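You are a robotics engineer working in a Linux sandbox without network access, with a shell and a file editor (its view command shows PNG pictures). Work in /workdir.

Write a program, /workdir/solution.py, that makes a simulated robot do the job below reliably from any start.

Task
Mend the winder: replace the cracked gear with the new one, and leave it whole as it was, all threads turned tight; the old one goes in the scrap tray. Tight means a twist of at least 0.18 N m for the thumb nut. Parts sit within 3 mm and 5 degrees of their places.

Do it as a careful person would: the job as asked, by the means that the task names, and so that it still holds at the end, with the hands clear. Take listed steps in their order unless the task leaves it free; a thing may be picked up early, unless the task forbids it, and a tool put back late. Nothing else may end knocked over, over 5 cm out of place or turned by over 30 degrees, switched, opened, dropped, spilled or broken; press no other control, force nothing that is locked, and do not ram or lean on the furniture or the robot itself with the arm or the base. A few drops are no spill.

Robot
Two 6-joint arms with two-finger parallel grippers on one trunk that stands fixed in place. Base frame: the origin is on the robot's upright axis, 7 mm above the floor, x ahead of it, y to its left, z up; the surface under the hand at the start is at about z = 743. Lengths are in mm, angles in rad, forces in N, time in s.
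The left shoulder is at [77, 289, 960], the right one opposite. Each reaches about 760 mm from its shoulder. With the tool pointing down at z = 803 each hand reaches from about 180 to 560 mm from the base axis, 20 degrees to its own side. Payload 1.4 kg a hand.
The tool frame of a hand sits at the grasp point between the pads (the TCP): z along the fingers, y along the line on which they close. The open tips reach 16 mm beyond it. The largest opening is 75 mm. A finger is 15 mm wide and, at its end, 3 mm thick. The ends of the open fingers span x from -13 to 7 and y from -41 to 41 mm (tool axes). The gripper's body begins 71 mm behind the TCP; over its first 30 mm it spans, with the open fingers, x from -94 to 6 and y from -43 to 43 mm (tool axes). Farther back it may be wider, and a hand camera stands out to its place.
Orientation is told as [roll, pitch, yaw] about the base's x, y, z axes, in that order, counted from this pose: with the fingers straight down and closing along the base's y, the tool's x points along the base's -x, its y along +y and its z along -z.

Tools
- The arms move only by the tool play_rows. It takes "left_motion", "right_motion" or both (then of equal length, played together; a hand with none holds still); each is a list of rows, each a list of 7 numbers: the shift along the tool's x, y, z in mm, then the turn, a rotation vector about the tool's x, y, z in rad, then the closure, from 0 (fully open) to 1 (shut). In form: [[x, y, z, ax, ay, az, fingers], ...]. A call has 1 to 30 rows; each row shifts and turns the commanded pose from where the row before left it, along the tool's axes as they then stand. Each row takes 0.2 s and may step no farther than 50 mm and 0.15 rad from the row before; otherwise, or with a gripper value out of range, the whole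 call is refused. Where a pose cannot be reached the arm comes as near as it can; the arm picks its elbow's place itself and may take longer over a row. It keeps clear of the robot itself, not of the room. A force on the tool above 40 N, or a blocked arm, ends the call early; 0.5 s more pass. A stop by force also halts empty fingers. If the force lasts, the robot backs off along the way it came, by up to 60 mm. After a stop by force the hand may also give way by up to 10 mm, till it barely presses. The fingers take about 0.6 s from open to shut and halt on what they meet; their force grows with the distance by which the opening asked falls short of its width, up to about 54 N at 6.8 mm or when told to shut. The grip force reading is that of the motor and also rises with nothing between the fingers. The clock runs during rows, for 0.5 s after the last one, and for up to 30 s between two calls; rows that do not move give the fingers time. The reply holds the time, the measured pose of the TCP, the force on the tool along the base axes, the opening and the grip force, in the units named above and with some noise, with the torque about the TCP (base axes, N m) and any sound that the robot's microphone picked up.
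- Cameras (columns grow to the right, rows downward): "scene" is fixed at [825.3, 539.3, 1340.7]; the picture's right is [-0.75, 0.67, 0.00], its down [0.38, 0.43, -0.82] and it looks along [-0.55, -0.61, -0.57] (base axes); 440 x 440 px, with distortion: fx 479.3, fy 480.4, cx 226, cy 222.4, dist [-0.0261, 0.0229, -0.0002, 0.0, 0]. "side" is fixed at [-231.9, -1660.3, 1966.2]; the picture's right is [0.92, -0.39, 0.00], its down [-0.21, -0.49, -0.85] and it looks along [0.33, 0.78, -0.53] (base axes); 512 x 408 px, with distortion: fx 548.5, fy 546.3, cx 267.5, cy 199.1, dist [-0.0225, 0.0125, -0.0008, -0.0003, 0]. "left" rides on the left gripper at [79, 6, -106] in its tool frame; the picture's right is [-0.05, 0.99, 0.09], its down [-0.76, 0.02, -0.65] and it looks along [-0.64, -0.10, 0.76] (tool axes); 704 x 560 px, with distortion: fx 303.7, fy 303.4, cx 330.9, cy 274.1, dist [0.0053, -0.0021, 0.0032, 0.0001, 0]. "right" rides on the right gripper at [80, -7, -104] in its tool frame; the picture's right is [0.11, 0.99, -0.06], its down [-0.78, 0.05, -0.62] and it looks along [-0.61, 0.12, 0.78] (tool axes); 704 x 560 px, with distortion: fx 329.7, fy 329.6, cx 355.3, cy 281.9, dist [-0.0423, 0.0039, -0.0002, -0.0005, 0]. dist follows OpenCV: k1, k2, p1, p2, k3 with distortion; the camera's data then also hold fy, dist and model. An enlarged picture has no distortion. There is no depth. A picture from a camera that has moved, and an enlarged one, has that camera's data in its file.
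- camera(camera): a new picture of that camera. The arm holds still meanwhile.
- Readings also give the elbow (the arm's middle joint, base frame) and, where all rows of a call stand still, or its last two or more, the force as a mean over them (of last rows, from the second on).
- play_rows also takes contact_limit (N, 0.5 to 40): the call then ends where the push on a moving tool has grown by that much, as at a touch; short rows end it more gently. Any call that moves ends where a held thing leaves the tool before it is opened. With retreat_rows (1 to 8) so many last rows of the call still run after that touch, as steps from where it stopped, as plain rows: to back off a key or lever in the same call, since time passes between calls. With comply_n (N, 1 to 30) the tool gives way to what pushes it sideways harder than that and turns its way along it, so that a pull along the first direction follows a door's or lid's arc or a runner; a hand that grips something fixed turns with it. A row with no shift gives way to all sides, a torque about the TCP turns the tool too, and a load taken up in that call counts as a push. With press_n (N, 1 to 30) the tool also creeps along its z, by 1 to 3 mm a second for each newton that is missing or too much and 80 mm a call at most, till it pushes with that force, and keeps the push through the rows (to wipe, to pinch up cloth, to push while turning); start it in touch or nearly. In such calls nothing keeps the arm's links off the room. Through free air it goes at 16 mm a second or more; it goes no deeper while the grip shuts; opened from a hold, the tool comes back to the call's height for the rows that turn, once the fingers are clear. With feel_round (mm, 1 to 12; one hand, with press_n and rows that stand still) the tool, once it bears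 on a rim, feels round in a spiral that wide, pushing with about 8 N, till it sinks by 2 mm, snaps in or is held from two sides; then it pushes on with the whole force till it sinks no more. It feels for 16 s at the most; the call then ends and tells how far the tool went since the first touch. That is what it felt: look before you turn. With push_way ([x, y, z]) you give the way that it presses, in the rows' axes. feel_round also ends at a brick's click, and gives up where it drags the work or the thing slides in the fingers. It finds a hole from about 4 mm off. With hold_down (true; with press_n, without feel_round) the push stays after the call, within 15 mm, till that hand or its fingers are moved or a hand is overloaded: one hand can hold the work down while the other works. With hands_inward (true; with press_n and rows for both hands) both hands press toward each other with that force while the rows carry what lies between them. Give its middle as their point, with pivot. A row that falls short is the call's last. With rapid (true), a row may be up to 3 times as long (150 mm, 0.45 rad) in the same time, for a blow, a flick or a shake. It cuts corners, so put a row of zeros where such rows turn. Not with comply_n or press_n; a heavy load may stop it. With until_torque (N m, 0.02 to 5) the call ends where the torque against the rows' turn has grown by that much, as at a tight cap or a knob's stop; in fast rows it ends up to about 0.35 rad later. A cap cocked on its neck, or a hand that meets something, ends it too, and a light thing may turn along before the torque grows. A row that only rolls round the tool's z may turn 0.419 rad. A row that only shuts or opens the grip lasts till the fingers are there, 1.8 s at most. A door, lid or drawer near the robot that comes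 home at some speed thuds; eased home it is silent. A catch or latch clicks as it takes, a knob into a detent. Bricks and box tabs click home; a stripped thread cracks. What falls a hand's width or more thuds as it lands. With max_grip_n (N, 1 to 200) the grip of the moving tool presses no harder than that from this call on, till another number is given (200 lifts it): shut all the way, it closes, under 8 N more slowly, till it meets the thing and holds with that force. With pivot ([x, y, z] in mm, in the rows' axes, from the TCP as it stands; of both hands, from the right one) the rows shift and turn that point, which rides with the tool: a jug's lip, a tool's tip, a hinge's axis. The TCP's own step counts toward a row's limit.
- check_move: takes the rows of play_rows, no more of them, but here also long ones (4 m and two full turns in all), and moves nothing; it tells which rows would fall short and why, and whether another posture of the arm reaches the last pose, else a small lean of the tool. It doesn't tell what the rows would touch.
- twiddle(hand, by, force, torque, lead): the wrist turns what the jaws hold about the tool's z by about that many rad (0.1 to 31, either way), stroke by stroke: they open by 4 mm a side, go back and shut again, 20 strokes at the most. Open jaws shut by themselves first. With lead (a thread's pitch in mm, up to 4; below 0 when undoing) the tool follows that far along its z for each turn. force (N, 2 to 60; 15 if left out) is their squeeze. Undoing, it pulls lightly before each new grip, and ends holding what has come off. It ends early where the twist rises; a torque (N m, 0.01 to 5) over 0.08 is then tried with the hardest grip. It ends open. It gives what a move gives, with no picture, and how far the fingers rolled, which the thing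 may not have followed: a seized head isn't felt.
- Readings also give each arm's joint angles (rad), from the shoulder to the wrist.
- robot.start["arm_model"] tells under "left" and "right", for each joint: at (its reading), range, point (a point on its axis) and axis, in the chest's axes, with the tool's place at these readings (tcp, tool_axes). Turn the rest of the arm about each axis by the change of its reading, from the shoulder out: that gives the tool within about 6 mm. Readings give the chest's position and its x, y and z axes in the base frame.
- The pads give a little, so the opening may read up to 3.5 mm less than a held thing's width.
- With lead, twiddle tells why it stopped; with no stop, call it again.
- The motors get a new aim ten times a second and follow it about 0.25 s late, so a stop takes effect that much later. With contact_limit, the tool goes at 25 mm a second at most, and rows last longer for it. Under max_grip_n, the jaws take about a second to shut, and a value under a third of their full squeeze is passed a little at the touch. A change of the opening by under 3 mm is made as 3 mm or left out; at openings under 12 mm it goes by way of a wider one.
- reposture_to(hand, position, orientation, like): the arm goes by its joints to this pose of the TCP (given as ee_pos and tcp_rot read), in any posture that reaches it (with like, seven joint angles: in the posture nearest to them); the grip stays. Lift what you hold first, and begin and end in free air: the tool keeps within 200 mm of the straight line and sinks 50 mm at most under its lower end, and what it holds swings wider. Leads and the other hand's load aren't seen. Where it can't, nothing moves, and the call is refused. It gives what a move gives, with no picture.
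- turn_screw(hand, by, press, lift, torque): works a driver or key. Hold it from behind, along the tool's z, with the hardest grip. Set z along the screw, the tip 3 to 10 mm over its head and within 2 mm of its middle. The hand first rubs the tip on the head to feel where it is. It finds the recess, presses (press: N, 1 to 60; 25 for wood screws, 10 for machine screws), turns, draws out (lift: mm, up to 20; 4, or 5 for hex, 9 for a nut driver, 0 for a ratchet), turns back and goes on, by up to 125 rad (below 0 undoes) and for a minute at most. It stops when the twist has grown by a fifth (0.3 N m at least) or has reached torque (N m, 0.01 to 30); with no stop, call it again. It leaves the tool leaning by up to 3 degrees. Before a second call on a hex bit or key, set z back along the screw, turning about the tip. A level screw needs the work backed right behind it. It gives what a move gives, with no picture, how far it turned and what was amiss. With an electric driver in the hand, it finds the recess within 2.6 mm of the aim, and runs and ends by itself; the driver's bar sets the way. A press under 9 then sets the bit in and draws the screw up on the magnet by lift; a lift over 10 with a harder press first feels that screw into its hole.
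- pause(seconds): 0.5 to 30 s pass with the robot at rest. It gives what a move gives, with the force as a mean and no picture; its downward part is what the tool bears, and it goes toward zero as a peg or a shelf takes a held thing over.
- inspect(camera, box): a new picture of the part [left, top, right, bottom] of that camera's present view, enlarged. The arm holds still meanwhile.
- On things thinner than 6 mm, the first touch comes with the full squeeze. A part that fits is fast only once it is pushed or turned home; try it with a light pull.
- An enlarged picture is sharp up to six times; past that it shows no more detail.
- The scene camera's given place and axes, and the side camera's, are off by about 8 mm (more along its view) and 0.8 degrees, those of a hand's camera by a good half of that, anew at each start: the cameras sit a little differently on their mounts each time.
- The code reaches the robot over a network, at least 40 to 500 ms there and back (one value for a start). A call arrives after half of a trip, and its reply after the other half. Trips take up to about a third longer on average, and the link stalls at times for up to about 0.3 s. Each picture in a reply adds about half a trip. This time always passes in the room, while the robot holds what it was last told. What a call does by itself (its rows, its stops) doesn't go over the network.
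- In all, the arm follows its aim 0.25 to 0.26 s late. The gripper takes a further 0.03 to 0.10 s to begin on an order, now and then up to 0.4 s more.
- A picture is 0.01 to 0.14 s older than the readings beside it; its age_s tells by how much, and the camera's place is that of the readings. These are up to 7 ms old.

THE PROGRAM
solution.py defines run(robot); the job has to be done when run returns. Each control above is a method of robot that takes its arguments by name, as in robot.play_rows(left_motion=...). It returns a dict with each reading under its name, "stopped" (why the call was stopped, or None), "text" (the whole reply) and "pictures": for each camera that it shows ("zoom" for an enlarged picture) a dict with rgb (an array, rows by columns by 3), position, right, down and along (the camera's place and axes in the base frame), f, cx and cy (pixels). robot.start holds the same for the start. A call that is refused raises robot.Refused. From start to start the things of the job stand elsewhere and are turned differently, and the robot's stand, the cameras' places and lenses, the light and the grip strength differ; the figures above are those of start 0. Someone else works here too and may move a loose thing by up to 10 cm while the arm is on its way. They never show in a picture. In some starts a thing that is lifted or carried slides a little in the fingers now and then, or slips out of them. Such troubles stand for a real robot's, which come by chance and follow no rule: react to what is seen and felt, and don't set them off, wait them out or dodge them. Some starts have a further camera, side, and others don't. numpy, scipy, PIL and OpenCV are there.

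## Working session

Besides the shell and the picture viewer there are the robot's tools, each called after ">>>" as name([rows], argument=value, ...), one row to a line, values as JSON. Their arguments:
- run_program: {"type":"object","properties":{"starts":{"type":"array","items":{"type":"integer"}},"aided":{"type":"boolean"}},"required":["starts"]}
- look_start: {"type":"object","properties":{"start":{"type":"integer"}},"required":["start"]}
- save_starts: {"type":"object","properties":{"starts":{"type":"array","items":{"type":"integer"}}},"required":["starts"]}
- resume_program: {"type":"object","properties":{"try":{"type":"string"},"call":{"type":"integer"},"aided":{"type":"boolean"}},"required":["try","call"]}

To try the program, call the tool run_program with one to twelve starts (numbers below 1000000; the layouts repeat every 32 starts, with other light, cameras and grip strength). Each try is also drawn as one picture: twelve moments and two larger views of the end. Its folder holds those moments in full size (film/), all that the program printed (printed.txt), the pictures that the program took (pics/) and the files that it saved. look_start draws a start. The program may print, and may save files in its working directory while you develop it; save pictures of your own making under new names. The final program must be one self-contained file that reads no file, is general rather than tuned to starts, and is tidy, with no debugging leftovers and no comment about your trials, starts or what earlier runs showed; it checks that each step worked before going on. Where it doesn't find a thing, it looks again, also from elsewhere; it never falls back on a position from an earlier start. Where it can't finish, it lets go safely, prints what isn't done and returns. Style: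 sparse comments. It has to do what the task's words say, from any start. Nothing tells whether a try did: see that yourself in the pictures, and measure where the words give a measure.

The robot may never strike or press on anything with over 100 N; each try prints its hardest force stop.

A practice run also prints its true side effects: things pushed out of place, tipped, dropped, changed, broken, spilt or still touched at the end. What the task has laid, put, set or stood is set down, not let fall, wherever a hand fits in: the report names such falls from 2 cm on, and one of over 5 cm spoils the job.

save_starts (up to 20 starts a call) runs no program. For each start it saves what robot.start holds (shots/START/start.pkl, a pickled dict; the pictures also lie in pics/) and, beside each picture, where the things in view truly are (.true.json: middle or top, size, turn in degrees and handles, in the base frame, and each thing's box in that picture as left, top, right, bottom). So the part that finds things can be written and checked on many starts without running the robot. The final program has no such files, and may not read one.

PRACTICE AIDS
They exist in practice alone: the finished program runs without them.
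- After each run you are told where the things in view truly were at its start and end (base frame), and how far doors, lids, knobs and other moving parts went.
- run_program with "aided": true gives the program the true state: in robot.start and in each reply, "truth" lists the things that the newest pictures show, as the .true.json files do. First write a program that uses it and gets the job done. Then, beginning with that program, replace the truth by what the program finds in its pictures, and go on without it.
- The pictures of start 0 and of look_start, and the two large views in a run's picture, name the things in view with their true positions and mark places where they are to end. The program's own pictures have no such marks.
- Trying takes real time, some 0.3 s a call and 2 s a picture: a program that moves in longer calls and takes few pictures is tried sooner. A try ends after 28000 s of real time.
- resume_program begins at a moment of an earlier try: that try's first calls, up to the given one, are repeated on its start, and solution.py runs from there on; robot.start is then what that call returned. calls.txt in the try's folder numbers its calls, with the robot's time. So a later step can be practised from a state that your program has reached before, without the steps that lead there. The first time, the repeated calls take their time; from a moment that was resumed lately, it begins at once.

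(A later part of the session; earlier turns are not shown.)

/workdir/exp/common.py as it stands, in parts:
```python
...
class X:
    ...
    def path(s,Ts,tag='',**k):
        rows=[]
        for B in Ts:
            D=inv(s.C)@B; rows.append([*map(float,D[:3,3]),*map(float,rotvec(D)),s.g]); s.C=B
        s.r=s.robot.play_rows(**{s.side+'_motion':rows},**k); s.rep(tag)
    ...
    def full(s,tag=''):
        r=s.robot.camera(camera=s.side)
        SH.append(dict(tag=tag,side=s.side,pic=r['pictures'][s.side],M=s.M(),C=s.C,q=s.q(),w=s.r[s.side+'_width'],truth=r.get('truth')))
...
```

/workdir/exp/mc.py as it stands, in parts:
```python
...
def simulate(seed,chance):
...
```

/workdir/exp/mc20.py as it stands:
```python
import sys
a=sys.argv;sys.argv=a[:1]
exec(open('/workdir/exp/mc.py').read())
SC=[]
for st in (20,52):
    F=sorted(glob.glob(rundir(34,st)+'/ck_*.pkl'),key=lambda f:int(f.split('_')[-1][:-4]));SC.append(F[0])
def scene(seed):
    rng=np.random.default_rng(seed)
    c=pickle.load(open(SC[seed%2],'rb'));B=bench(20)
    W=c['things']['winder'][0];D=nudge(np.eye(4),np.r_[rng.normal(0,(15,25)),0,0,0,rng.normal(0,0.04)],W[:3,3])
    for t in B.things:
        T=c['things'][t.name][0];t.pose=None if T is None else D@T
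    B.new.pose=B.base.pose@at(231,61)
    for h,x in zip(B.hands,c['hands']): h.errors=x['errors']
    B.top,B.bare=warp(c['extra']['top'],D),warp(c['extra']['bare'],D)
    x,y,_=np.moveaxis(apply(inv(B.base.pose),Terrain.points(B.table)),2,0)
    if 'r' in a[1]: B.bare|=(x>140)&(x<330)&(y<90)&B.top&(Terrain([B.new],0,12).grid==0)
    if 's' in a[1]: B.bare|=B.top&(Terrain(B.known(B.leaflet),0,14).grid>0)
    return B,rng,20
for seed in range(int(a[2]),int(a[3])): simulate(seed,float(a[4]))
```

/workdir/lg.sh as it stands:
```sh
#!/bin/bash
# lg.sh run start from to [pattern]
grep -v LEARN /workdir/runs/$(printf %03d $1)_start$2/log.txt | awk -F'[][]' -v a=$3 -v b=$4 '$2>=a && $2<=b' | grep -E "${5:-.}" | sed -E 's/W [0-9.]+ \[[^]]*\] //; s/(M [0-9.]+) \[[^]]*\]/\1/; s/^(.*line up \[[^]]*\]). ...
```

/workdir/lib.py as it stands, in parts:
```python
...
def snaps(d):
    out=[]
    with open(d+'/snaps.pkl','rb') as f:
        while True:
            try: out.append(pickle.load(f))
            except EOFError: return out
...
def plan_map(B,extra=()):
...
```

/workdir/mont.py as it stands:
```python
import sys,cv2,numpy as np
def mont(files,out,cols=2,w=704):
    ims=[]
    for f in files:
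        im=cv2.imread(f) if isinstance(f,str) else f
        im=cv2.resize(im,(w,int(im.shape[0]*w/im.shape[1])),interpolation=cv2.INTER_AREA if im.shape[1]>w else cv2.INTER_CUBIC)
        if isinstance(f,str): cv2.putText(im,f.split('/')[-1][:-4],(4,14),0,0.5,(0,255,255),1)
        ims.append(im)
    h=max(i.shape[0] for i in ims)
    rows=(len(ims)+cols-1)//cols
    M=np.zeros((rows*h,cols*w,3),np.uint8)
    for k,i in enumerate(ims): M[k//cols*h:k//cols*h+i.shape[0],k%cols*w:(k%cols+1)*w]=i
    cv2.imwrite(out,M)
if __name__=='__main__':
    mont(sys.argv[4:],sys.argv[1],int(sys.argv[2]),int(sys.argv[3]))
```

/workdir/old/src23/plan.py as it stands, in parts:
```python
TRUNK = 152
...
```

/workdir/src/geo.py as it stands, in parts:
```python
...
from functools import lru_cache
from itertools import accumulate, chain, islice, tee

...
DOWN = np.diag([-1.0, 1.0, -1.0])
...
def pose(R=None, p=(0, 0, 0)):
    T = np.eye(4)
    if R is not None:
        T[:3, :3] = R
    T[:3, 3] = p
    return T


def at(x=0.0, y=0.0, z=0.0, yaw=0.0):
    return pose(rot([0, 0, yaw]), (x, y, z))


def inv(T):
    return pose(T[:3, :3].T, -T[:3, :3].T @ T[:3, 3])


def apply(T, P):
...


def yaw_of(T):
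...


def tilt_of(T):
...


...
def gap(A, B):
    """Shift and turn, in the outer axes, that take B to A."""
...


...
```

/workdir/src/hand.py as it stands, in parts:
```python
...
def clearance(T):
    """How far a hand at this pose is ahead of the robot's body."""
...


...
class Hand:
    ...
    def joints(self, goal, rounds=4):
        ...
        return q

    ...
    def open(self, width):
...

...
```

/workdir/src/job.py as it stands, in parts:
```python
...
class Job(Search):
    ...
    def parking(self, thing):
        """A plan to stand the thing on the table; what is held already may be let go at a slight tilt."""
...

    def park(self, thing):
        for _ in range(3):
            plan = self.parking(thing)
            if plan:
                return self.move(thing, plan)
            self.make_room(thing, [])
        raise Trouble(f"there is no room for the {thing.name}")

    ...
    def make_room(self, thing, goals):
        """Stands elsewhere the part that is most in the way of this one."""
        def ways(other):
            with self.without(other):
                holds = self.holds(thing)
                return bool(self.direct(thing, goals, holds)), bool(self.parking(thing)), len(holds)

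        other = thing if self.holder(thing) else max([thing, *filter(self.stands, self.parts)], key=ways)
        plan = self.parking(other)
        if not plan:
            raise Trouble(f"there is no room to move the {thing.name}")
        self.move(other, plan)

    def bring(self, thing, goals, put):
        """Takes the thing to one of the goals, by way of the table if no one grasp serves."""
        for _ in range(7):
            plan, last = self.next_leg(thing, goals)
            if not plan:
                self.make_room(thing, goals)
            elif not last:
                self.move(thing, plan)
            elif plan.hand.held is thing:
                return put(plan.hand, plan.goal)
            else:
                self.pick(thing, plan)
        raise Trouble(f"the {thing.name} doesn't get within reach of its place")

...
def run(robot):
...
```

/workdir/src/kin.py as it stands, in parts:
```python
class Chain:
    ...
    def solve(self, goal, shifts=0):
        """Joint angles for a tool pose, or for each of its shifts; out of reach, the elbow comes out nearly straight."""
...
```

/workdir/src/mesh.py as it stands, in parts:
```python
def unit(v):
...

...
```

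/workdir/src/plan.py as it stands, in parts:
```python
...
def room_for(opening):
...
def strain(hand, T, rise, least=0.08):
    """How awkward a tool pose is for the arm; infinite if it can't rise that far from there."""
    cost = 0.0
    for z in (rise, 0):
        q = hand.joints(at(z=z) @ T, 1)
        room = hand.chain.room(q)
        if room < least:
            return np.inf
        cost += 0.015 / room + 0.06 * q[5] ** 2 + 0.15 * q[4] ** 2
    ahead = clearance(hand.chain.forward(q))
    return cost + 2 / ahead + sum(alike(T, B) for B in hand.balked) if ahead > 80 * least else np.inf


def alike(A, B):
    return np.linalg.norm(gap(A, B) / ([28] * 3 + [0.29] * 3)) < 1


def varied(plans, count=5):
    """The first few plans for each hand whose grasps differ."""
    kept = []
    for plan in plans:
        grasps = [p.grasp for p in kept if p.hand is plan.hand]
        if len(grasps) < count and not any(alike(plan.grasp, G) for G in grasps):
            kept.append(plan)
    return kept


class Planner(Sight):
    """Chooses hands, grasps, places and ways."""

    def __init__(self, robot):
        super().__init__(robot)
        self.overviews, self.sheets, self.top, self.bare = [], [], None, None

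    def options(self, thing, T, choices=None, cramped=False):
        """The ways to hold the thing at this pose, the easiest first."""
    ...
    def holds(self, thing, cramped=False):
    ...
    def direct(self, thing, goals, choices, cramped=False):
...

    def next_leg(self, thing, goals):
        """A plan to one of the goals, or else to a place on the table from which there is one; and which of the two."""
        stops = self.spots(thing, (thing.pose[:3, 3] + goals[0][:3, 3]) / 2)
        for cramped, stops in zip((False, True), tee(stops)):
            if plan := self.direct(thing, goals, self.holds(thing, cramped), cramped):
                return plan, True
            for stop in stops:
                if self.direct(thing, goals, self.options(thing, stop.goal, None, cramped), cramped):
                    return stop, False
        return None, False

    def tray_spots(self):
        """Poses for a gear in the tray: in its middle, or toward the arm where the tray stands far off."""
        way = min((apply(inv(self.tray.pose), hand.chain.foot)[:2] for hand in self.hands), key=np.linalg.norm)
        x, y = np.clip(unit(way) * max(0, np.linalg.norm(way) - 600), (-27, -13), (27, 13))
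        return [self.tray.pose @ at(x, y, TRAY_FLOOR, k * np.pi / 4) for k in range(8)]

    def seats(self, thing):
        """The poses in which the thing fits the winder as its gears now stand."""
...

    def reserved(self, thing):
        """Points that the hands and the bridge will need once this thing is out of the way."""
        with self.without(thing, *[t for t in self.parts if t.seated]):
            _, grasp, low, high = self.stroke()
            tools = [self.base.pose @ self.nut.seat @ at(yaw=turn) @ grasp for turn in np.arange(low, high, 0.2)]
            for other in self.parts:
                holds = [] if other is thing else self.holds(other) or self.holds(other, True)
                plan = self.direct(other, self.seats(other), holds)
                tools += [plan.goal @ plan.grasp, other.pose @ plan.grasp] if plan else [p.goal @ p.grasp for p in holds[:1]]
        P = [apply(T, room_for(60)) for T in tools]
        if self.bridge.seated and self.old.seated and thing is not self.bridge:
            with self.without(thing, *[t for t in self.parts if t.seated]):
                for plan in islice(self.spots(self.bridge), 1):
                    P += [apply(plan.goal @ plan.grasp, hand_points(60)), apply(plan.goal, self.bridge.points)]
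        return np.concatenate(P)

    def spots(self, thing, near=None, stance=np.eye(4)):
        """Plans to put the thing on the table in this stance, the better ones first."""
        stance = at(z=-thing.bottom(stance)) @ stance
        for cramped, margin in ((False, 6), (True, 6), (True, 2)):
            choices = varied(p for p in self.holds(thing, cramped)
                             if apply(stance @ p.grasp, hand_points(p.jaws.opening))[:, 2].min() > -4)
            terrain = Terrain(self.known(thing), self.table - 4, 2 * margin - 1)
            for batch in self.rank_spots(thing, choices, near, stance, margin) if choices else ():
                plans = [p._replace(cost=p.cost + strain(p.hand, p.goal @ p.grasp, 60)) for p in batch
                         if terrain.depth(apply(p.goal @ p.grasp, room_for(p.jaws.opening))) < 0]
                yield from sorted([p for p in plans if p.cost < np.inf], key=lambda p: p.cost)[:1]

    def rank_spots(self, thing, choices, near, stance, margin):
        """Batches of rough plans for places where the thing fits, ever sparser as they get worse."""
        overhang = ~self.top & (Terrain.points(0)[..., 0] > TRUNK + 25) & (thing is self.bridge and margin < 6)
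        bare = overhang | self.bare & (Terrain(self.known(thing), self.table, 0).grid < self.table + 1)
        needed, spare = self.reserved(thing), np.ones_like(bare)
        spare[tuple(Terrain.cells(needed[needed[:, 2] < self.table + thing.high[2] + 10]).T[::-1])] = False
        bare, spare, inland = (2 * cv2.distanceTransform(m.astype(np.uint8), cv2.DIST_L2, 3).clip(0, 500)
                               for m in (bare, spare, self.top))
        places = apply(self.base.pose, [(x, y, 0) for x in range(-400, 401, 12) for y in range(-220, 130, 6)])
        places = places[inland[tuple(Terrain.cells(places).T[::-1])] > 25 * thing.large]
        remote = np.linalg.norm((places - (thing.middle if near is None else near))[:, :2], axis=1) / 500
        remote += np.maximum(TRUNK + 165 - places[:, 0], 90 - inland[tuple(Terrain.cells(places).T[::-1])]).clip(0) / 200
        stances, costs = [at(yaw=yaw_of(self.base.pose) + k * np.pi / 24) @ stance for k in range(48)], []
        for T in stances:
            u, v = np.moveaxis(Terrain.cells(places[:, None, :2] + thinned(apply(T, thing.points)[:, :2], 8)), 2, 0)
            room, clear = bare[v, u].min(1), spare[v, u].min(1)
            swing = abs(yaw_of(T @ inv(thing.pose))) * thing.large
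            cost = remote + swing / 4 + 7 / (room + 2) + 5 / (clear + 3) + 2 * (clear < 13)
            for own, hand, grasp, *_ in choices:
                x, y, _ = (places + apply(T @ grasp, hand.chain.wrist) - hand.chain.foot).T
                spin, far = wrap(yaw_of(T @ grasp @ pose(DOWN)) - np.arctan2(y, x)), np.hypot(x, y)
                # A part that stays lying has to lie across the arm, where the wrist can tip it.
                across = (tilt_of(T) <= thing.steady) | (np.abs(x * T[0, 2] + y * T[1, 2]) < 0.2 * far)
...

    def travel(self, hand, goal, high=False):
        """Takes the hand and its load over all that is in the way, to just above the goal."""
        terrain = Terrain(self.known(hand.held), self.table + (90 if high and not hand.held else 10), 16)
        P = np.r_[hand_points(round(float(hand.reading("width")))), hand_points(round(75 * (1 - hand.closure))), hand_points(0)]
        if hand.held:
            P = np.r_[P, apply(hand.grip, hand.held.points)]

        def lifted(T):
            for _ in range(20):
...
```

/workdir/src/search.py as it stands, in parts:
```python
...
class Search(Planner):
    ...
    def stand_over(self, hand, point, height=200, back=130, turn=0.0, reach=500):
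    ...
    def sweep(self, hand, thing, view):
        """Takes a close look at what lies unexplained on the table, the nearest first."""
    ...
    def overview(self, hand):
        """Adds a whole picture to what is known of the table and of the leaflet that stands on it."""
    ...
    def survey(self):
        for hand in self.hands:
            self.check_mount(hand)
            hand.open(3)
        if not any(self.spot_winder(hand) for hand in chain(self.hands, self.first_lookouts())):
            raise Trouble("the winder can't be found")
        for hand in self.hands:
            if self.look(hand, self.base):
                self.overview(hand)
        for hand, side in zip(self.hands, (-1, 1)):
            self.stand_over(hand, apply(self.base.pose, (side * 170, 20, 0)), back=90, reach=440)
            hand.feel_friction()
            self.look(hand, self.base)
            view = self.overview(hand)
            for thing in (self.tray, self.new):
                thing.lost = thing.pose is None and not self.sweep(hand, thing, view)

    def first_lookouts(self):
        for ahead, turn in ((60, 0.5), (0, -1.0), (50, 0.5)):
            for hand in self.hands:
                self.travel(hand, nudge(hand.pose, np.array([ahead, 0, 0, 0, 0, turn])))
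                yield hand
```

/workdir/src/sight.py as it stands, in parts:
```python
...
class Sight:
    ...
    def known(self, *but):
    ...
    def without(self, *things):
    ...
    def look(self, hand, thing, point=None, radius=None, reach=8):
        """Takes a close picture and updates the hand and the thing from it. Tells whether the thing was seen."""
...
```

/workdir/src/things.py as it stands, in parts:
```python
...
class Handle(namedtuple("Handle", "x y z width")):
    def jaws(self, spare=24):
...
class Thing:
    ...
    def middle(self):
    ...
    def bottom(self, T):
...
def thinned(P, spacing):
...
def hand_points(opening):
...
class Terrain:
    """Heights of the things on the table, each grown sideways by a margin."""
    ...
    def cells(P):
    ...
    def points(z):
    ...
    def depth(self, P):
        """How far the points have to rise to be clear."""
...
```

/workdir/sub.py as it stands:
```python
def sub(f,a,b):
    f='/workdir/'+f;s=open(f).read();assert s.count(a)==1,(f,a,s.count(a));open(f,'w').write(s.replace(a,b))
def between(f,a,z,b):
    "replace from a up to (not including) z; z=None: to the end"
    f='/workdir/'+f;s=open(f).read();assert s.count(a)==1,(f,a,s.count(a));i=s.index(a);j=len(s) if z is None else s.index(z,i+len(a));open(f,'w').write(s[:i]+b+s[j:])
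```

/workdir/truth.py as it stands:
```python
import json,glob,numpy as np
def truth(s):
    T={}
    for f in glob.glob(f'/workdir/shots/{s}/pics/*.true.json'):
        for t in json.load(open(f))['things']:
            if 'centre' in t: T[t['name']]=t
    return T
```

```bash
cd /workdir && cat > /tmp/e5.py <<'E'
s=open('src/plan.py').read()
a=s.index('def varied(');b=s.index('class Planner')
s=s[:a]+s[b:]
s=s.replace('''    return cost + 2 / ahead + sum(alike(T, B) for B in hand.balked) if ahead > 80 * least else np.inf


def alike(A, B):
    return np.linalg.norm(gap(A, B) / ([28] * 3 + [0.29] * 3)) < 1
''','''    balks = sum(np.linalg.norm(gap(T, B) / ([28] * 3 + [0.29] * 3)) < 1 for B in hand.balked)
    return cost + 2 / ahead + balks if ahead > 80 * least else np.inf
''')
a=s.index('    def spots(');b=s.index('    def travel(')
s=s[:a]+'''    def spots(self, thing, near=None, stance=np.eye(4)):
        """Plans to put the thing on the table in this stance, the better ones first."""
        stance, needed = at(z=-thing.bottom(stance)) @ stance, self.reserved(thing)
        for cramped, margin in ((False, 6), (True, 6), (True, 2)):
            choices = [p for p in self.holds(thing, cramped)
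                       if apply(stance @ p.grasp, hand_points(p.jaws.opening))[:, 2].min() > -4]
            terrain = Terrain(self.known(thing), self.table - 4, 2 * margin - 1)
            sites = self.sites(thing, thing.middle if near is None else near, stance, margin, needed)
            for batch in rough_plans(thing, choices[::len(choices) // 40 + 1], list(sites)) if choices else ():
                plans = [p._replace(cost=p.cost + strain(p.hand, p.goal @ p.grasp, 60)) for p in batch
                         if terrain.depth(apply(p.goal @ p.grasp, room_for(p.jaws.opening))) < 0]
                yield from sorted([p for p in plans if p.cost < np.inf], key=lambda p: p.cost)[:1]

    def sites(self, thing, near, stance, margin, needed):
        """For each turn of the thing, the places where it fits and their costs. At need the bridge may overhang."""
        overhang = ~self.top & (Terrain.points(0)[..., 0] > TRUNK + 25) & (thing.large and margin < 6)
        bare = overhang | self.bare & (Terrain(self.known(thing), self.table, 0).grid < self.table + 1)
        spare = np.ones_like(bare)
        spare[tuple(Terrain.cells(needed[needed[:, 2] < self.table + thing.high[2] + 10]).T[::-1])] = False
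        bare, spare, inland = (2 * cv2.distanceTransform(m.astype(np.uint8), cv2.DIST_L2, 3).clip(0, 500)
                               for m in (bare, spare, self.top))
        places = apply(self.base.pose, [(x, y, 0) for x in range(-400, 401, 12) for y in range(-220, 130, 6)])
        inland = inland[tuple(Terrain.cells(places).T[::-1])]
        remote = np.linalg.norm((places - near)[:, :2], axis=1) / 500
        remote += np.maximum(TRUNK + 165 - places[:, 0], 90 - inland).clip(0) / 200
        for T in (at(yaw=yaw_of(self.base.pose) + k * np.pi / 24) @ stance for k in range(48)):
            u, v = np.moveaxis(Terrain.cells(places[:, None, :2] + thinned(apply(T, thing.points)[:, :2], 8)), 2, 0)
            room, clear = bare[v, u].min(1), spare[v, u].min(1)
            swing = abs(yaw_of(T @ inv(thing.pose))) * thing.large
            cost = remote + swing / 4 + 7 / (room + 2) + 5 / (clear + 3) + 2 * (clear < 13)
            fits = (room > margin) & (inland > 25 * thing.large)
            yield T, places[fits], cost[fits]

'''+s[b:]
a=s.index('class Planner')
s=s[:a]+'''def rough_plans(thing, choices, sites):
    """Batches of plans for those sites that seem within reach, ever sparser as they get worse."""
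    pairs, found = list(product(choices, sites)), []
    for k, ((own, hand, grasp, *_), (T, places, cost)) in enumerate(pairs):
        offset = hand.joints(thing.pose @ grasp, 1) - hand.chain.solve(thing.pose @ grasp)
        low, high = (hand.chain.solve(at(z=z) @ T @ grasp, places) + offset for z in (0, 60))
        x, y, _ = (places + apply(T @ grasp, hand.chain.wrist) - hand.chain.foot).T
        fits = (hand.chain.room(np.array([low, high])).min(0) > 0.05) & (places[:, 0] + clearance(T @ grasp) > -15)
        # A part that stays lying has to lie across the arm, where the wrist can tip it.
        fits &= (tilt_of(T) <= thing.steady) | (np.abs(x * T[0, 2] + y * T[1, 2]) < 0.2 * np.hypot(x, y))
        cost = cost + own + 0.06 * low[:, 5] ** 2 + (np.hypot(x, y) / 500 - 0.66) ** 2
        found.append(np.column_stack([cost, np.full(len(cost), k), places])[fits])
    found = np.concatenate(found)
    ranks = np.unique(np.geomspace(100, 100 + len(found), 3000).round().astype(int))[:-1] - 100
    for batch in np.array_split(found[np.argsort(found[:, 0])[ranks]], 20):
        picks = [(cost, *pairs[int(k)], place) for cost, k, *place in batch]
        yield [choice._replace(cost=cost, goal=at(*place) @ site[0]) for cost, choice, site, place in picks]


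'''+s[a:]
open('src/plan.py','w').write(s)
from sub import sub
sub('src/geo.py','islice, tee','islice, product, tee')
E
./py /tmp/e5.py; (timeout 570 ./py exp/mc20.py rs 0 12 0 > /tmp/a.txt 2>&1 &  timeout 570 ./py exp/mc20.py rs 12 24 0 > /tmp/b.txt 2>&1; wait); cut -c1-300 /tmp/a.txt /tmp/b.txt | sed 's/ | stroke l 3.2//g'| head -24
```

```text
0 s20 [165, 702] | new g r50*21 | cone l26 | crank r26 | bridg l34*38 [260 -28   8] | crack l26*21 | new g l17 | bridg l34*38 [200 -64  30] | bridg l34 | thumb l9 | crank r26 | cone l26 t51
1 s20 [173, 713] | new g l47*21 | cone l9 | crank r43 | bridg l34*38 [272  20  22] | crack l26*21 | new g l17 | bridg l34*38 | thumb l9 | crank r43 | cone l9 t57
2 s20 [174, 690] | new g r47*21 | cone l26 | crank r26 | bridg l34*38 [272   2  15] | crack l26*21 | new g l17 | bridg l34*38 | thumb l9 | crank r26 | cone l26 t50
3 s20 [201, 697] | new g r47*21 | cone r26 | crank r43 | bridg r26*38 [236 -58  68] | crack l17 | new g l17 | bridg r34 | thumb l9 | crank r43 | cone r26 t36
4 s20 [145, 698] | new g l47*21 | cone l26 | crank r26 | bridg l43 [224  14  45] | crack l34*21 | new g l17 | bridg l43 | thumb l0 | crank r26 | cone l17 t40
12 s20 [166, 716] | new g l47*21 | cone l26 | crank l9 | bridg l34 [248 -34   7] | crack l34*21 | new g l17 | bridg l34 | thumb l9 | crank r34 | cone l17 t41
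13 s20 [199, 692] | new g r47*21 | cone r26 | crank r34 | bridg r34*38 [236 -64  45] | crack l26 | crack l9 | new g l17 | bridg r26 | thumb l9 | crank r34 | cone r26 t45
14 s20 [191, 683] | new g r47*21 | cone l26 | crank r26 | bridg l34*38 [260  -4  15] | crack l0 | new g l17 | bridg l34*38 | thumb l26 | crank r26 | cone l26 t36
```

```bash
cd /workdir && free -g | head -2; cat /sys/fs/cgroup/memory.max 2>/dev/null; time (timeout 300 ./py exp/mc20.py rs 5 6 0 > /tmp/a.txt 2>&1 &  timeout 300 ./py exp/mc20.py rs 15 16 0 > /tmp/b.txt 2>&1; echo rc $?; wait); cut -c1-300 /tmp/a.txt /tmp/b.txt | head
```

```text
               total        used        free      shared  buff/cache   available
Mem:               3           0           3           0           0           3
rc 124
real	5m0.017s
user	9m45.644s
sys	0m1.391s
```

```bash
cd /workdir && cat > /tmp/d3.py <<'E'
import sys,faulthandler
seed=int(sys.argv[1])
sys.argv=['x','rs','0','0','0']
exec(open('/workdir/exp/mc20.py').read())
t0=time.time()
def wrapm(name):
    old=getattr(Job,name)
    def f(self,thing,*a,**k):
        print(round(time.time()-t0),name,thing.name,flush=True);return old(self,thing,*a,**k)
    setattr(Job,name,f)
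for n in('move','make_room','next_leg','parking'): wrapm(n)
simulate(seed,0)
E
timeout 150 ./py /tmp/d3.py 5 > /tmp/a.txt 2>&1 &  timeout 150 ./py /tmp/d3.py 15 > /tmp/b.txt 2>&1; wait; cat /tmp/a.txt | tr '\n' ';' | cut -c1-900; echo;  cat /tmp/b.txt | tr '\n' ';' | cut -c1-900
```

```text
7 move new gear;7 parking cone;15 move cone;15 parking crank;22 move crank;22 parking thumb nut;27 move thumb nut;27 parking bridge;31 move bridge;31 next_leg cracked gear;79 make_room cracked gear;79 parking cracked gear;82 parking cracked gear;85 parking cracked gear;88 parking cracked gear;91 parking cracked gear;94 parking cracked gear;96 parking cracked gear;98 move cracked gear;98 next_leg cracked gear;149 make_room cracked gear;149 parking cracked gear;

7 move new gear;7 parking cone;15 move cone;15 parking crank;22 move crank;22 parking thumb nut;27 move thumb nut;27 parking bridge;31 move bridge;31 next_leg cracked gear;84 make_room cracked gear;85 parking cracked gear;88 parking cracked gear;91 parking cracked gear;94 parking cracked gear;97 parking cracked gear;100 parking cracked gear;102 parking cracked gear;104 move cracked gear;104 next_leg cracked gear;
```

```bash
cd /workdir && cat > /tmp/e6.py <<'E'
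from sub import sub
sub('src/plan.py','''            for other in self.parts:
                holds = [] if other is thing else self.holds(other) or self.holds(other, True)
                plan = self.direct(other, self.seats(other), holds)
                tools += [plan.goal @ plan.grasp, other.pose @ plan.grasp] if plan else [p.goal @ p.grasp for p in holds[:1]]
''','''            tools += [T for other in self.parts if other is not thing for T in self.lane(other)]
''')
sub('src/plan.py','''    def reserved(self, thing):
''','''    def lane(self, thing):
        """The tool poses at which a part is going to be taken up and put in its place."""
        goals = self.tray_spots() if thing is self.old else self.seats(thing)
        for cramped in (False, True):
            if plan := self.direct(thing, goals, self.holds(thing, cramped), cramped):
                return [plan.goal @ plan.grasp, thing.pose @ plan.grasp]
        return [T @ plan.grasp for T in (thing.pose, goals[0]) for plan in self.options(thing, T, None, True)[:1]]

    def reserved(self, thing):
''')
sub('src/plan.py','''    pairs, found = list(product(choices, sites)), []
''','''    pairs, found = [pair for pair in product(choices, sites) if len(pair[1][1])], [np.zeros((0, 5))]
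''')
E
./py /tmp/e6.py; cat > /tmp/d4.py <<'E'
import sys,cProfile,pstats
sys.argv=['x','rs','0','0','0']
exec(open('/workdir/exp/mc20.py').read())
cProfile.run('simulate(5,0)','/tmp/p.out')
pstats.Stats('/tmp/p.out').sort_stats('cumtime').print_stats(22)
E
timeout 300 ./py /tmp/d4.py > /tmp/a.txt 2>&1 &  timeout 150 ./py /tmp/d3.py 15 > /tmp/b.txt 2>&1; wait; cut -c1-250 /tmp/a.txt | grep -v '^$'| head -30; echo;  cat /tmp/b.txt | tr '\n' ';' | cut -c1-900
```

```text
10 move new gear;10 parking cone;21 move cone;21 parking crank;31 move crank;31 parking thumb nut;39 move thumb nut;39 parking bridge;45 move bridge;45 next_leg cracked gear;98 make_room cracked gear;98 parking cracked gear;101 parking cracked gear;104 parking cracked gear;108 parking cracked gear;111 parking cracked gear;114 parking cracked gear;116 parking cracked gear;119 move cracked gear;119 next_leg cracked gear;
```

```bash
cd /workdir && cat > /tmp/d5.py <<'E'
import sys
seeds=[int(x) for x in sys.argv[1:]]
sys.argv=['x','rs','0','0','0']
exec(open('/workdir/exp/mc20.py').read())
ims=[]
class Stop(Exception): pass
def nl(self,thing,goals):
    B=self
    with B.without(*[t for t in B.parts if t is not thing]):
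        L=B.lane(thing);print(len(L),[(T[:3,3].round(),round(np.degrees(tilt_of(T@pose(DOWN))))) for T in L],len(B.options(thing,goals[0],None,True)))
    print(len(B.options(thing,goals[0],None,True)),len(B.holds(thing,True)))
    ims.append(plan_map(B,[apply(T,room_for(40)) for T in L])[50:,100:520]);raise Stop
Job.next_leg=nl
for seed in seeds:
    try: simulate(seed,0)
    except Stop: pass
mont(ims,'/tmp/m.png',2,700)
E
timeout 300 ./py /tmp/d5.py 5 15 | head
```

```text
2 [(array([220., 283., 782.]), 34), (array([472.,  56., 800.]), 34)] 3
0 195
1 [(array([461.,  73., 799.]), 17)] 0
0 202
```

View /tmp/m.png

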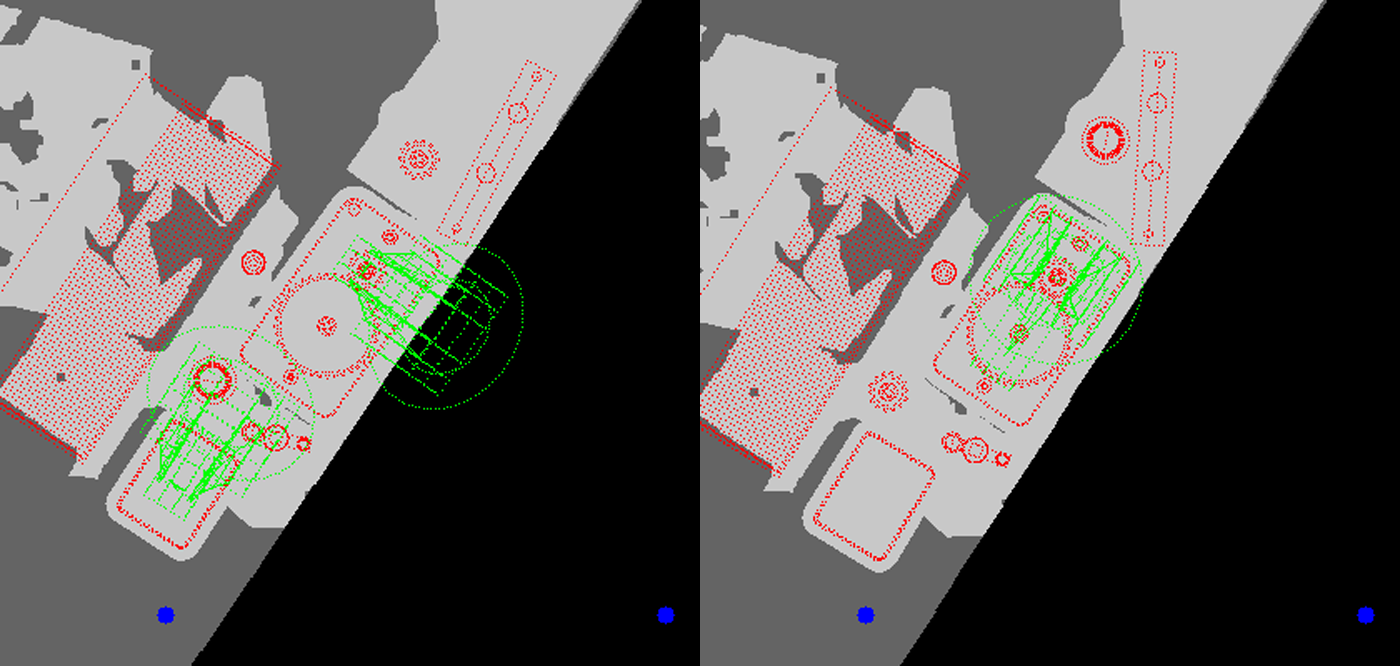

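```bash
cd /workdir && cat > /tmp/e7.py <<'E'
from sub import sub
sub('src/plan.py','''        for cramped in (False, True):
            if plan := self.direct(thing, goals, self.holds(thing, cramped), cramped):
                return [plan.goal @ plan.grasp, thing.pose @ plan.grasp]
''','''        if plan := self.in_one_go(thing, goals):
            return [plan.goal @ plan.grasp, thing.pose @ plan.grasp]
''')
sub('src/plan.py','''    def next_leg(''','''    def in_one_go(self, thing, goals):
        return self.direct(thing, goals, self.holds(thing)) or self.direct(thing, goals, self.holds(thing, True), True)

    def next_leg(''')
sub('src/plan.py','''        """Poses for a gear in the tray: in its middle, or toward the arm where the tray stands far off."""
        way = min((apply(inv(self.tray.pose), hand.chain.foot)[:2] for hand in self.hands), key=np.linalg.norm)
        x, y = np.clip(unit(way) * max(0, np.linalg.norm(way) - 600), (-27, -13), (27, 13))
''','''        """Poses for a gear in the tray: in its middle, unless that is too far from the arm or too near to the body."""
        way = min(((hand.chain.foot - self.tray.middle)[:2] for hand in self.hands), key=np.linalg.norm)
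        shift = unit(way) * max(0, np.linalg.norm(way) - 600) + (max(0, TRUNK + 90 - self.tray.middle[0]), 0)
        x, y = np.clip(shift @ self.tray.pose[:2, :2], (-27, -13), (27, 13))
''')
sub('src/job.py','''        """Stands elsewhere the part that is most in the way of this one."""
        def ways(other):
            with self.without(other):
                holds = self.holds(thing)
                return bool(self.direct(thing, goals, holds)), bool(self.parking(thing)), len(holds)

''','''        """Looks for more bare table, or else stands elsewhere the part that is most in the way of this one."""
        def ways(other):
            with self.without(other):
                return bool(self.in_one_go(thing, goals)), bool(self.parking(thing)), len(self.holds(thing))

        area = self.bare.sum()
        if not any(hand.held for hand in self.hands):
            self.look_round()
        if self.bare.sum() > area + 1000:
            return
''')
sub('src/job.py','''    def park(self, thing):
        for _ in range(3):''','''    def park(self, thing):
        for _ in range(5):''')
sub('src/job.py','''serves."""
        for _ in range(7):''','''serves."""
        for _ in range(8):''')
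sub('src/search.py','''not self.sweep(hand, thing, view)

''','''not self.sweep(hand, thing, view)
        self.look_round()

    def look_round(self):
        for hand, side in zip(self.hands[::-1], (1, -1)):
            self.stand_over(hand, apply(self.base.pose, (side * 230, 20, 0)), 170, 40, -0.6 * side)
            self.look(hand, self.base)
            self.overview(hand)

''')
E
./py /tmp/e7.py; timeout 300 ./py /tmp/d4.py > /tmp/a.txt 2>&1 &  timeout 150 ./py /tmp/d3.py 15 > /tmp/b.txt 2>&1; wait; cut -c1-250 /tmp/a.txt | grep -v '^$'| head -30; echo;  cat /tmp/b.txt | tr '\n' ';' | cut -c1-900
```

```text
5 s20 [157, 667] | new g r43 | cone l17 | crank r17 | stroke l 3.2 | bridg r34*38 [260 -46   8] | crack l9 | new g r34 | bridg r34*38 [200 -52  45] | bridg l43 | thumb l17 | stroke l 3.2 | crank r17 | cone l17 t49
Mon Jan  4 16:09:06 2027    /tmp/p.out
         27060498 function calls (27060233 primitive calls) in 49.663 seconds
   Ordered by: cumulative time
   List reduced from 410 to 22 due to restriction <22>
   ncalls  tottime  percall  cumtime  percall filename:lineno(function)
        1    0.000    0.000   49.675   49.675 {built-in method builtins.exec}
        1    0.000    0.000   49.675   49.675 <string>:1(<module>)
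        1    0.000    0.000   49.675   49.675 <string>:30(simulate)
       11    0.000    0.000   49.462    4.497 /workdir/src/job.py:415(persist)
    69/61    0.082    0.001   44.781    0.734 /workdir/src/plan.py:181(spots)
     10/6    0.003    0.000   30.228    5.038 /workdir/src/plan.py:168(reserved)
        4    0.000    0.000   28.890    7.222 /workdir/src/job.py:261(take_off)
        4    0.000    0.000   28.566    7.141 /workdir/src/job.py:199(park)
        4    0.000    0.000   28.565    7.141 /workdir/src/job.py:194(parking)
        8    0.000    0.000   28.565    3.571 /workdir/src/job.py:197(<genexpr>)
  528/291    0.001    0.000   28.564    0.098 {built-in method builtins.next}
    82853    0.394    0.000   26.226    0.000 /workdir/src/hand.py:63(joints)
    53386    0.239    0.000   24.878    0.000 /workdir/src/plan.py:49(strain)
      396    0.193    0.000   22.345    0.056 /workdir/src/plan.py:89(options)
   266025    2.715    0.000   16.940    0.000 /workdir/src/kin.py:29(frames)
       50    0.000    0.000   16.549    0.331 /workdir/src/plan.py:161(lane)
       50    0.002    0.000   16.543    0.331 /workdir/src/plan.py:113(in_one_go)
    82853    0.966    0.000   14.104    0.000 /workdir/src/hand.py:48(model)
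        6    0.000    0.000   12.512    2.085 /workdir/src/job.py:241(bring)
       13    0.003    0.000   12.511    0.962 /workdir/src/plan.py:116(next_leg)
      833    6.180    0.007   11.859    0.014 /workdir/src/plan.py:194(sites)
   183172    0.144    0.000   11.738    0.000 /workdir/src/kin.py:35(forward)

9 move new gear;9 parking cone;18 move cone;18 parking crank;28 move crank;28 parking thumb nut;34 move thumb nut;34 parking bridge;39 move bridge;39 next_leg cracked gear;57 next_leg cracked gear;57 next_leg new gear;57 next_leg new gear;57 next_leg bridge;61 move bridge;61 next_leg bridge;61 next_leg bridge;61 next_leg thumb nut;61 next_leg thumb nut;61 next_leg crank;61 next_leg crank;61 next_leg cone;61 next_leg cone;15 s20 [142, 668] | new g r43 | cone l17 | crank l17 | stroke l 3.2 | bridg r17*38 [248 -52   0] | crack l17*21 | new g r34 | bridg r34 [248   2  37] | bridg l43 | thumb l9 | stroke l 3.2 | crank l17 | cone l17 t61;
```

```bash
cd /workdir && cat > /tmp/w6.py <<'E'
from lib import *
for n in range(23,35):
  for d in sorted(glob.glob(f'runs/{n:03d}_*')):
    if not os.path.exists(d+'/snaps.pkl'): continue
    R=[(s['call'],int(apply(inv(s['grip']),(0,0,11))[0]),round(float(np.degrees(tilt_of(s['poses']['bridge']))),1)) for s in snaps(d) if s['held']=='bridge' and s['tag']=='bridge']
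    R=[r for r in R if abs(r[1])>45]
    if R: print(d[5:],R[:9])
E
./py /tmp/w6.py | cut -c1-220 | head -24
```

```text
026_start108 [(326, 62, 0.6), (328, 62, 0.3), (330, 62, 0.6)]
027_start129 [(243, -91, 0.5)]
027_start132 [(255, -60, 6.3), (258, -60, 1.3), (260, -60, 0.2)]
027_start137 [(231, 63, 0.9), (234, 64, 1.3), (236, 64, 0.3)]
027_start140 [(369, -62, 6.0), (372, -63, 2.7), (374, -63, 0.8), (556, 59, 0.3), (559, 59, 0.5), (561, 59, 0.5)]
028_start141 [(249, -59, 6.3), (252, -58, 8.7), (254, -59, 0.6)]
028_start160 [(225, 61, 5.6), (228, 61, 1.8), (230, 61, 0.9)]
032_start265 [(380, 60, 51.2), (382, 60, 11.0), (385, 60, 8.6)]
034_start52 [(482, -92, 3.2), (485, -92, 3.4), (488, -93, 0.6)]
```

```bash
cd /workdir && ./lg.sh 34 52 439 530 | cut -c1-150 | head -70
```

```text
[439] LOOK left bridge True M 0.91 [-100.6 112.4 -3.1] y7.7 t0.3 TRUE [-102 110 0] y8 t0
[442] LOOK left thumb nut True M 0.69 [43.3 116.3 0.7] y-59.4 t0.5 TRUE [43 121 0] y-41 t0
[444] LOOK left crank True M 0.73 [-173.7 33.2 -0.2] y-29.1 t0.4 TRUE [-173 31 0] y-29 t0
[445] LOOK left cone True M 0.71 [-186.3 -44.7 -1.1] y-44.5 t0.1 TRUE [-186 -47 0] y-44 t0
[448] LOOK left bridge True M 0.76 [-101.1 111.3 -1.1] y7.7 t0.4 TRUE [-102 110 0] y8 t0
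[448] reach miss [1.62 0.39 33.18 -0.12 -0.01 -0.09]
[451] LOOK left bridge True M 0.83 [-100.7 110.6 -0.7] y7.6 t0.5 TRUE [-102 110 0] y8 t0
[451] reach miss [-0.86 0.73 1.01 -0.38 -0.09 -0.13]
[453] lift 0 [3.23 0.44 2.54 0.02 -0.7 0.09]
[454] LOOK left bridge True M 0.79 [-103. 108.2 14.7] y7.4 t0.5 TRUE [-105 108 14] y8 t1
[456] SLIP 1073.7
[456] TEXT play_rows ['stopped in row 7 (left hand): the held thing left the tool; the commanded pose is now the measured one']
[456] MISHAP the bridge slipped from the fingers
[460] LOOK left winder True [0. 0. 0.] y0.0 t0.0 TRUE [428 122 752] y-36 t0
[463] recognise bridge 0.9 True [-74.2 116.5 -2.4] y9.2 t2.0 TRUE [-76 114 0] y10 t0
[464] LOOK left bridge True M 0.90 [-74.2 116.8 -2.6] y9.2 t0.4 TRUE [-76 114 0] y10 t0
[464] REC bridge True [-42. 65. 10.] 1335
[467] LOOK left scrap tray True M 0.80 [-287.1 34.1 -2. ] y-177.2 t0.3 TRUE [-287 31 0] y3 t0
[469] LOOK left bridge True M 0.91 [-75.1 115.6 -1.7] y9.2 t0.3 TRUE [-76 114 0] y10 t0
[470] LOOK left thumb nut True M 0.65 [70.6 135.2 -1.8] y-58.1 t0.6 TRUE [69 134 0] y-44 t0
[472] LOOK left crank True M 0.67 [-163. 22.8 -0. ] y-29.7 t0.3 TRUE [-162 21 0] y-29 t0
[473] LOOK left cone True M 0.73 [-186.5 -45. -1. ] y-44.5 t0.1 TRUE [-186 -47 0] y-44 t0
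[476] LOOK left bridge True M 0.89 [-73. 115.7 -1.5] y9.3 t0.5 TRUE [-76 114 0] y10 t0
[476] reach miss [-0.78 3.2 35.18 0.07 -0.15 0.38]
[479] LOOK left bridge True M 0.86 [-73.4 115. -0.6] y9.2 t0.3 TRUE [-76 114 0] y10 t0
[479] reach miss [-1.6 0.18 0.22 -0.54 -0.31 0.66]
[481] lift 0 [4.66 -0.06 0.59 0.04 -0.44 -0.06]
[482] LOOK left bridge True M 0.84 [-78.7 112. 11.9] y9.4 t3.2 TRUE [-80 111 5] y10 t3
[485] LOOK left bridge True M 0.81 [-103.1 110. 29.8] y8.0 t3.4 TRUE [-104 110 22] y9 t4
[487] set down [0.96 1.23 -0.26 0.53 -0.3 0.52]
[488] LOOK left bridge True M 0.81 [-99.6 111.7 -0.2] y8.0 t0.6 TRUE [-103 112 0] y9 t0
[492] LOOK left bridge True M 0.86 [-99.4 112.9 -1.3] y8.2 t0.3 TRUE [-103 112 0] y9 t0
[496] LOOK left scrap tray True M 0.79 [-287.6 34.6 -1.9] y-177.1 t0.5 TRUE [-287 31 0] y3 t0
[497] LOOK left bridge True M 0.92 [-100.9 114.5 -2.9] y8.2 t0.4 TRUE [-103 112 0] y9 t0
[499] LOOK left thumb nut False M 0.12 [44.3 121.8 -1.5] y-58.1 t0.5 TRUE [69 134 0] y-44 t0
[499] MISHAP the thumb nut isn't where it was
[501] LOOK left winder True [0. 0. 0.] y0.0 t0.0 TRUE [428 122 752] y-36 t0
[502] LOOK left thumb nut False M 0.12 [44.3 121.8 -1.5] y-58.1 t0.5 TRUE [69 134 0] y-44 t0
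[505] recognise thumb nut 0.7 True [71.1 134.9 0.1] y31.8 t0.4 TRUE [69 134 0] y-44 t0
[505] REC thumb nut True [72. 135. -0.] M 0.70 1418
[508] LOOK left scrap tray True M 0.81 [-286.8 34.1 -2.2] y-177.1 t0.5 TRUE [-287 31 0] y3 t0
[509] LOOK left bridge True M 0.91 [-100.1 113.9 -3.2] y8.1 t0.4 TRUE [-103 112 0] y9 t0
[511] LOOK left thumb nut True M 0.71 [70.6 130.3 0.7] y32.3 t0.7 TRUE [69 134 0] y-44 t0
[513] LOOK left crank True M 0.67 [-162.4 22.6 -0.1] y-29.7 t0.3 TRUE [-162 21 0] y-29 t0
[514] LOOK left cone True M 0.72 [-186. -45.3 -1. ] y-44.5 t0.2 TRUE [-186 -47 0] y-44 t0
[517] LOOK left bridge True M 0.76 [-100.4 112.2 -1.1] y8.1 t0.4 TRUE [-103 112 0] y9 t0
[517] reach miss [-0.37 0.67 30.47 -0.24 -0.31 0.11]
[520] LOOK left bridge True M 0.83 [-101.1 112.7 -0.6] y8.2 t0.4 TRUE [-103 112 0] y9 t0
[520] reach miss [0.03 -0.18 -0.21 -0.01 -0.06 -0.06]
[522] lift 0 [2.02 -0.19 0.3 -0. -0.12 0.01]
[523] LOOK left bridge True M 0.81 [-103.2 111.6 17.1] y8.1 t0.6 TRUE [-104 110 17] y9 t0
[526] LOOK left bridge True M 0.81 [-2.2 -0.5 62.7] y0.0 t2.4 TRUE [-2 0 58] y0 t3
[529] LOOK left bridge True M 0.80 [-0.1 0.5 55.5] y0.3 t0.4 TRUE [0 0 56] y1 t0
[529] line up [0.22 0.51 -0.46 0.3 -0.25 0.29]
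```

```bash
cd /workdir && grep -n "MISHAP\|TEXT" runs/034_start52/log.txt | cut -c1-170 | tail -12; ./lg.sh 34 52 545 660 | cut -c1-130 | head -50
```

```text
725:[833] TEXT play_rows ['stops so far: 1, the hardest at 40 N']
729:[835] TEXT play_rows ['stops so far: 1, the hardest at 40 N']
731:[836] TEXT play_rows ['stops so far: 1, the hardest at 40 N']
735:[838] TEXT play_rows ['stops so far: 1, the hardest at 40 N']
736:[839] TEXT play_rows ['stops so far: 1, the hardest at 40 N']
739:[841] TEXT play_rows ['stops so far: 1, the hardest at 40 N']
742:[843] TEXT play_rows ['stops so far: 1, the hardest at 40 N']
743:[844] TEXT play_rows ['stops so far: 1, the hardest at 40 N']
744:[845] TEXT play_rows ['stops so far: 1, the hardest at 40 N']
749:[847] TEXT play_rows ['stops so far: 1, the hardest at 40 N']
753:[851] TEXT play_rows ['stops so far: 1, the hardest at 40 N']
758:[855] TEXT play_rows ['stops so far: 1, the hardest at 40 N']
[545] LOOK left bridge True M 0.75 [2.2 -0. 31.8] y0.3 t0.1 TRUE [1 1 33] y1 t0
[545] FITTED bridge [1.84 -1.3 -1.25 0.12 -0.03 0.26]
[545] CHECKPOINT put back the bridge 1523 1246.0
[548] LOOK left scrap tray True M 0.85 [-287.9 33.8 -1.7] y-176.9 t0.3 TRUE [-287 31 0] y3 t0
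[550] LOOK left thumb nut True M 0.71 [70.6 131.3 0.5] y32.3 t0.6 TRUE [69 134 0] y-44 t0
[552] LOOK left crank True M 0.67 [-162.3 22.7 -0.1] y-29.6 t0.2 TRUE [-162 21 0] y-29 t0
[553] LOOK left cone True M 0.73 [-185.7 -45.2 -0.9] y-44.3 t0.1 TRUE [-186 -47 0] y-44 t0
[556] LOOK left thumb nut True M 0.54 [71.2 135. -1.2] y37.8 t0.4 TRUE [69 134 0] y-44 t0
[556] reach miss [-1.61 2.98 28.68 -0.04 -0.09 -5.9 ]
[559] LOOK left thumb nut True M 0.61 [71.3 135.1 -1.3] y37.4 t0.5 TRUE [69 134 0] y-44 t0
[559] reach miss [0.77 -0.69 -2.64 -0.1 -0.2 0.26]
[562] LOOK left thumb nut True M 0.60 [70.7 136.3 -1.4] y39.1 t0.5 TRUE [69 134 0] y-44 t0
[562] reach miss [-1.63 1.52 -0.83 0.23 0.18 -1.7 ]
[565] LOOK left thumb nut True M 0.62 [70.7 136.7 -1.3] y38.3 t0.5 TRUE [69 134 0] y-44 t0
[565] reach miss [-0.67 -0.55 -0.01 -0.03 0.12 0.87]
[567] lift 0 [-0.26 -0.6 3.31 -0.04 -0.31 -0.17]
[568] LOOK left thumb nut True M 0.53 [70.8 136.4 14.2] y35.7 t0.8 TRUE [69 135 15] y-44 t0
[571] LOOK left thumb nut True M 0.60 [-97.6 -0.3 68.5] y91.0 t1.2 TRUE [-98 -2 68] y-23 t1
[574] LOOK left thumb nut True M 0.60 [-101.7 -1.7 54.1] y91.4 t0.1 TRUE [-102 -2 54] y-22 t1
[574] line up [-0.68 -1.54 1.36 0.03 -0.05 -0.25]
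[577] LOOK left thumb nut True M 0.59 [-100.4 -0.5 53.8] y91.4 t0.1 TRUE [-100 -1 54] y-22 t1
[577] line up [1.02 -1.28 1.15 -0.12 0.08 -0.23]
[580] LOOK left thumb nut True M 0.59 [-101.6 0.2 53.2] y92.0 t0.1 TRUE [-101 0 53] y-22 t1
[580] line up [0.41 -0.07 0.51 -0.12 0.06 0.33]
[583] LOOK left thumb nut True M 0.53 [-102.1 -0.1 48. ] y91.2 t0.5 TRUE [-102 -1 48] y-22 t0
[583] START ON thumb nut [-0.14 0.01 6.96 -0.5 0. -0.44] [-0.9 -0.5 2.4]
[584] turn -3.2 True [3.75 13.73 -0.95] 3.094 [0. 0.09 0. ] [-1.9 -0.7 -0.3]
[585] LOOK left thumb nut True M 0.59 [-102.1 -0.3 47.3] y-91.2 t0.2 TRUE [-102 -1 47] y157 t0
[585] START ON thumb nut [-0.19 -0.18 6.29 0.22 -0.08 0.25] [-1.9 -0.7 -0.3]
[591] LOOK left scrap tray True M 0.63 [-287.8 32.8 0.2] y-177.0 t0.5 TRUE [-287 31 0] y3 t0
[592] LOOK left crank True M 0.69 [-162.7 21.9 0.2] y-29.6 t0.1 TRUE [-162 21 0] y-29 t0
[593] LOOK left cone True M 0.72 [-186.2 -45.9 -0.3] y-44.1 t0.0 TRUE [-186 -47 0] y-44 t0
[595] LOOK left thumb nut True M 0.65 [-102. 0. 47.] y0.0 t0.0 TRUE [-102 -1 47] y157 t0
[595] reach miss [0.48 -1.29 23.54 -0.1 -0.06 -0.03]
[598] LOOK left thumb nut True M 0.63 [-102. 0. 47.2] y0.0 t0.0 TRUE [-102 -1 47] y157 t0
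[598] reach miss [0.89 0.05 -1.14 -0.18 -0.18 0.12]
[600] turn -3.2 True [-0.9 -0.3 -0.88] 3.088 [-0.02 -0.09 0.03] [-0.7 -0.6 0.2]
[602] turn 3.19 True [-0.02 -0.6 1.27] -3.097 [-0.03 0.08 0.03] [0.3 0. -0.5]
[603] LOOK left thumb nut True M 0.65 [-102. 0. 46.6] y0.0 t0.0 TRUE [-102 -1 47] y-24 t0
[603] reach miss [-0.15 -0.91 0.15 -0.02 0.02 -0.32]
[603] NUT HEIGHT 5.641810740842516
[605] turn -3.2 True [0.54 1.56 -0.66] 3.099 [-0.06 -0.11 0.04] [-1.2 -0.2 1.2]
[607] turn 3.19 True [-0.63 -1.65 -0.16] -3.096 [-0.03 0.02 -0.04] [0.8 0.9 -0.1]
[608] LOOK left thumb nut True M 0.64 [-102. 0. 46.] y0.0 t0.0 TRUE [-102 -1 46] y155 t0
[608] reach miss [-0.45 -0.81 0.4 -0.09 -0.06 -0.25]
[608] NUT HEIGHT 4.974689975061324
[610] turn -3.2 True [0.47 1.08 -0.56] 3.104 [-0.01 -0.18 0.07] [-1.8 -1.1 0.2]
[612] turn 3.18 True [-0.03 0.24 0.5 ] -3.1 [0.04 0.05 0.01] [1.8 -0.6 -1.3]
[613] LOOK left thumb nut True M 0.64 [-102. 0. 45.4] y0.0 t0.0 TRUE [-102 -1 46] y-26 t0
[613] reach miss [-0.16 -0.31 0.99 -0.14 -0.16 -0.16]
```

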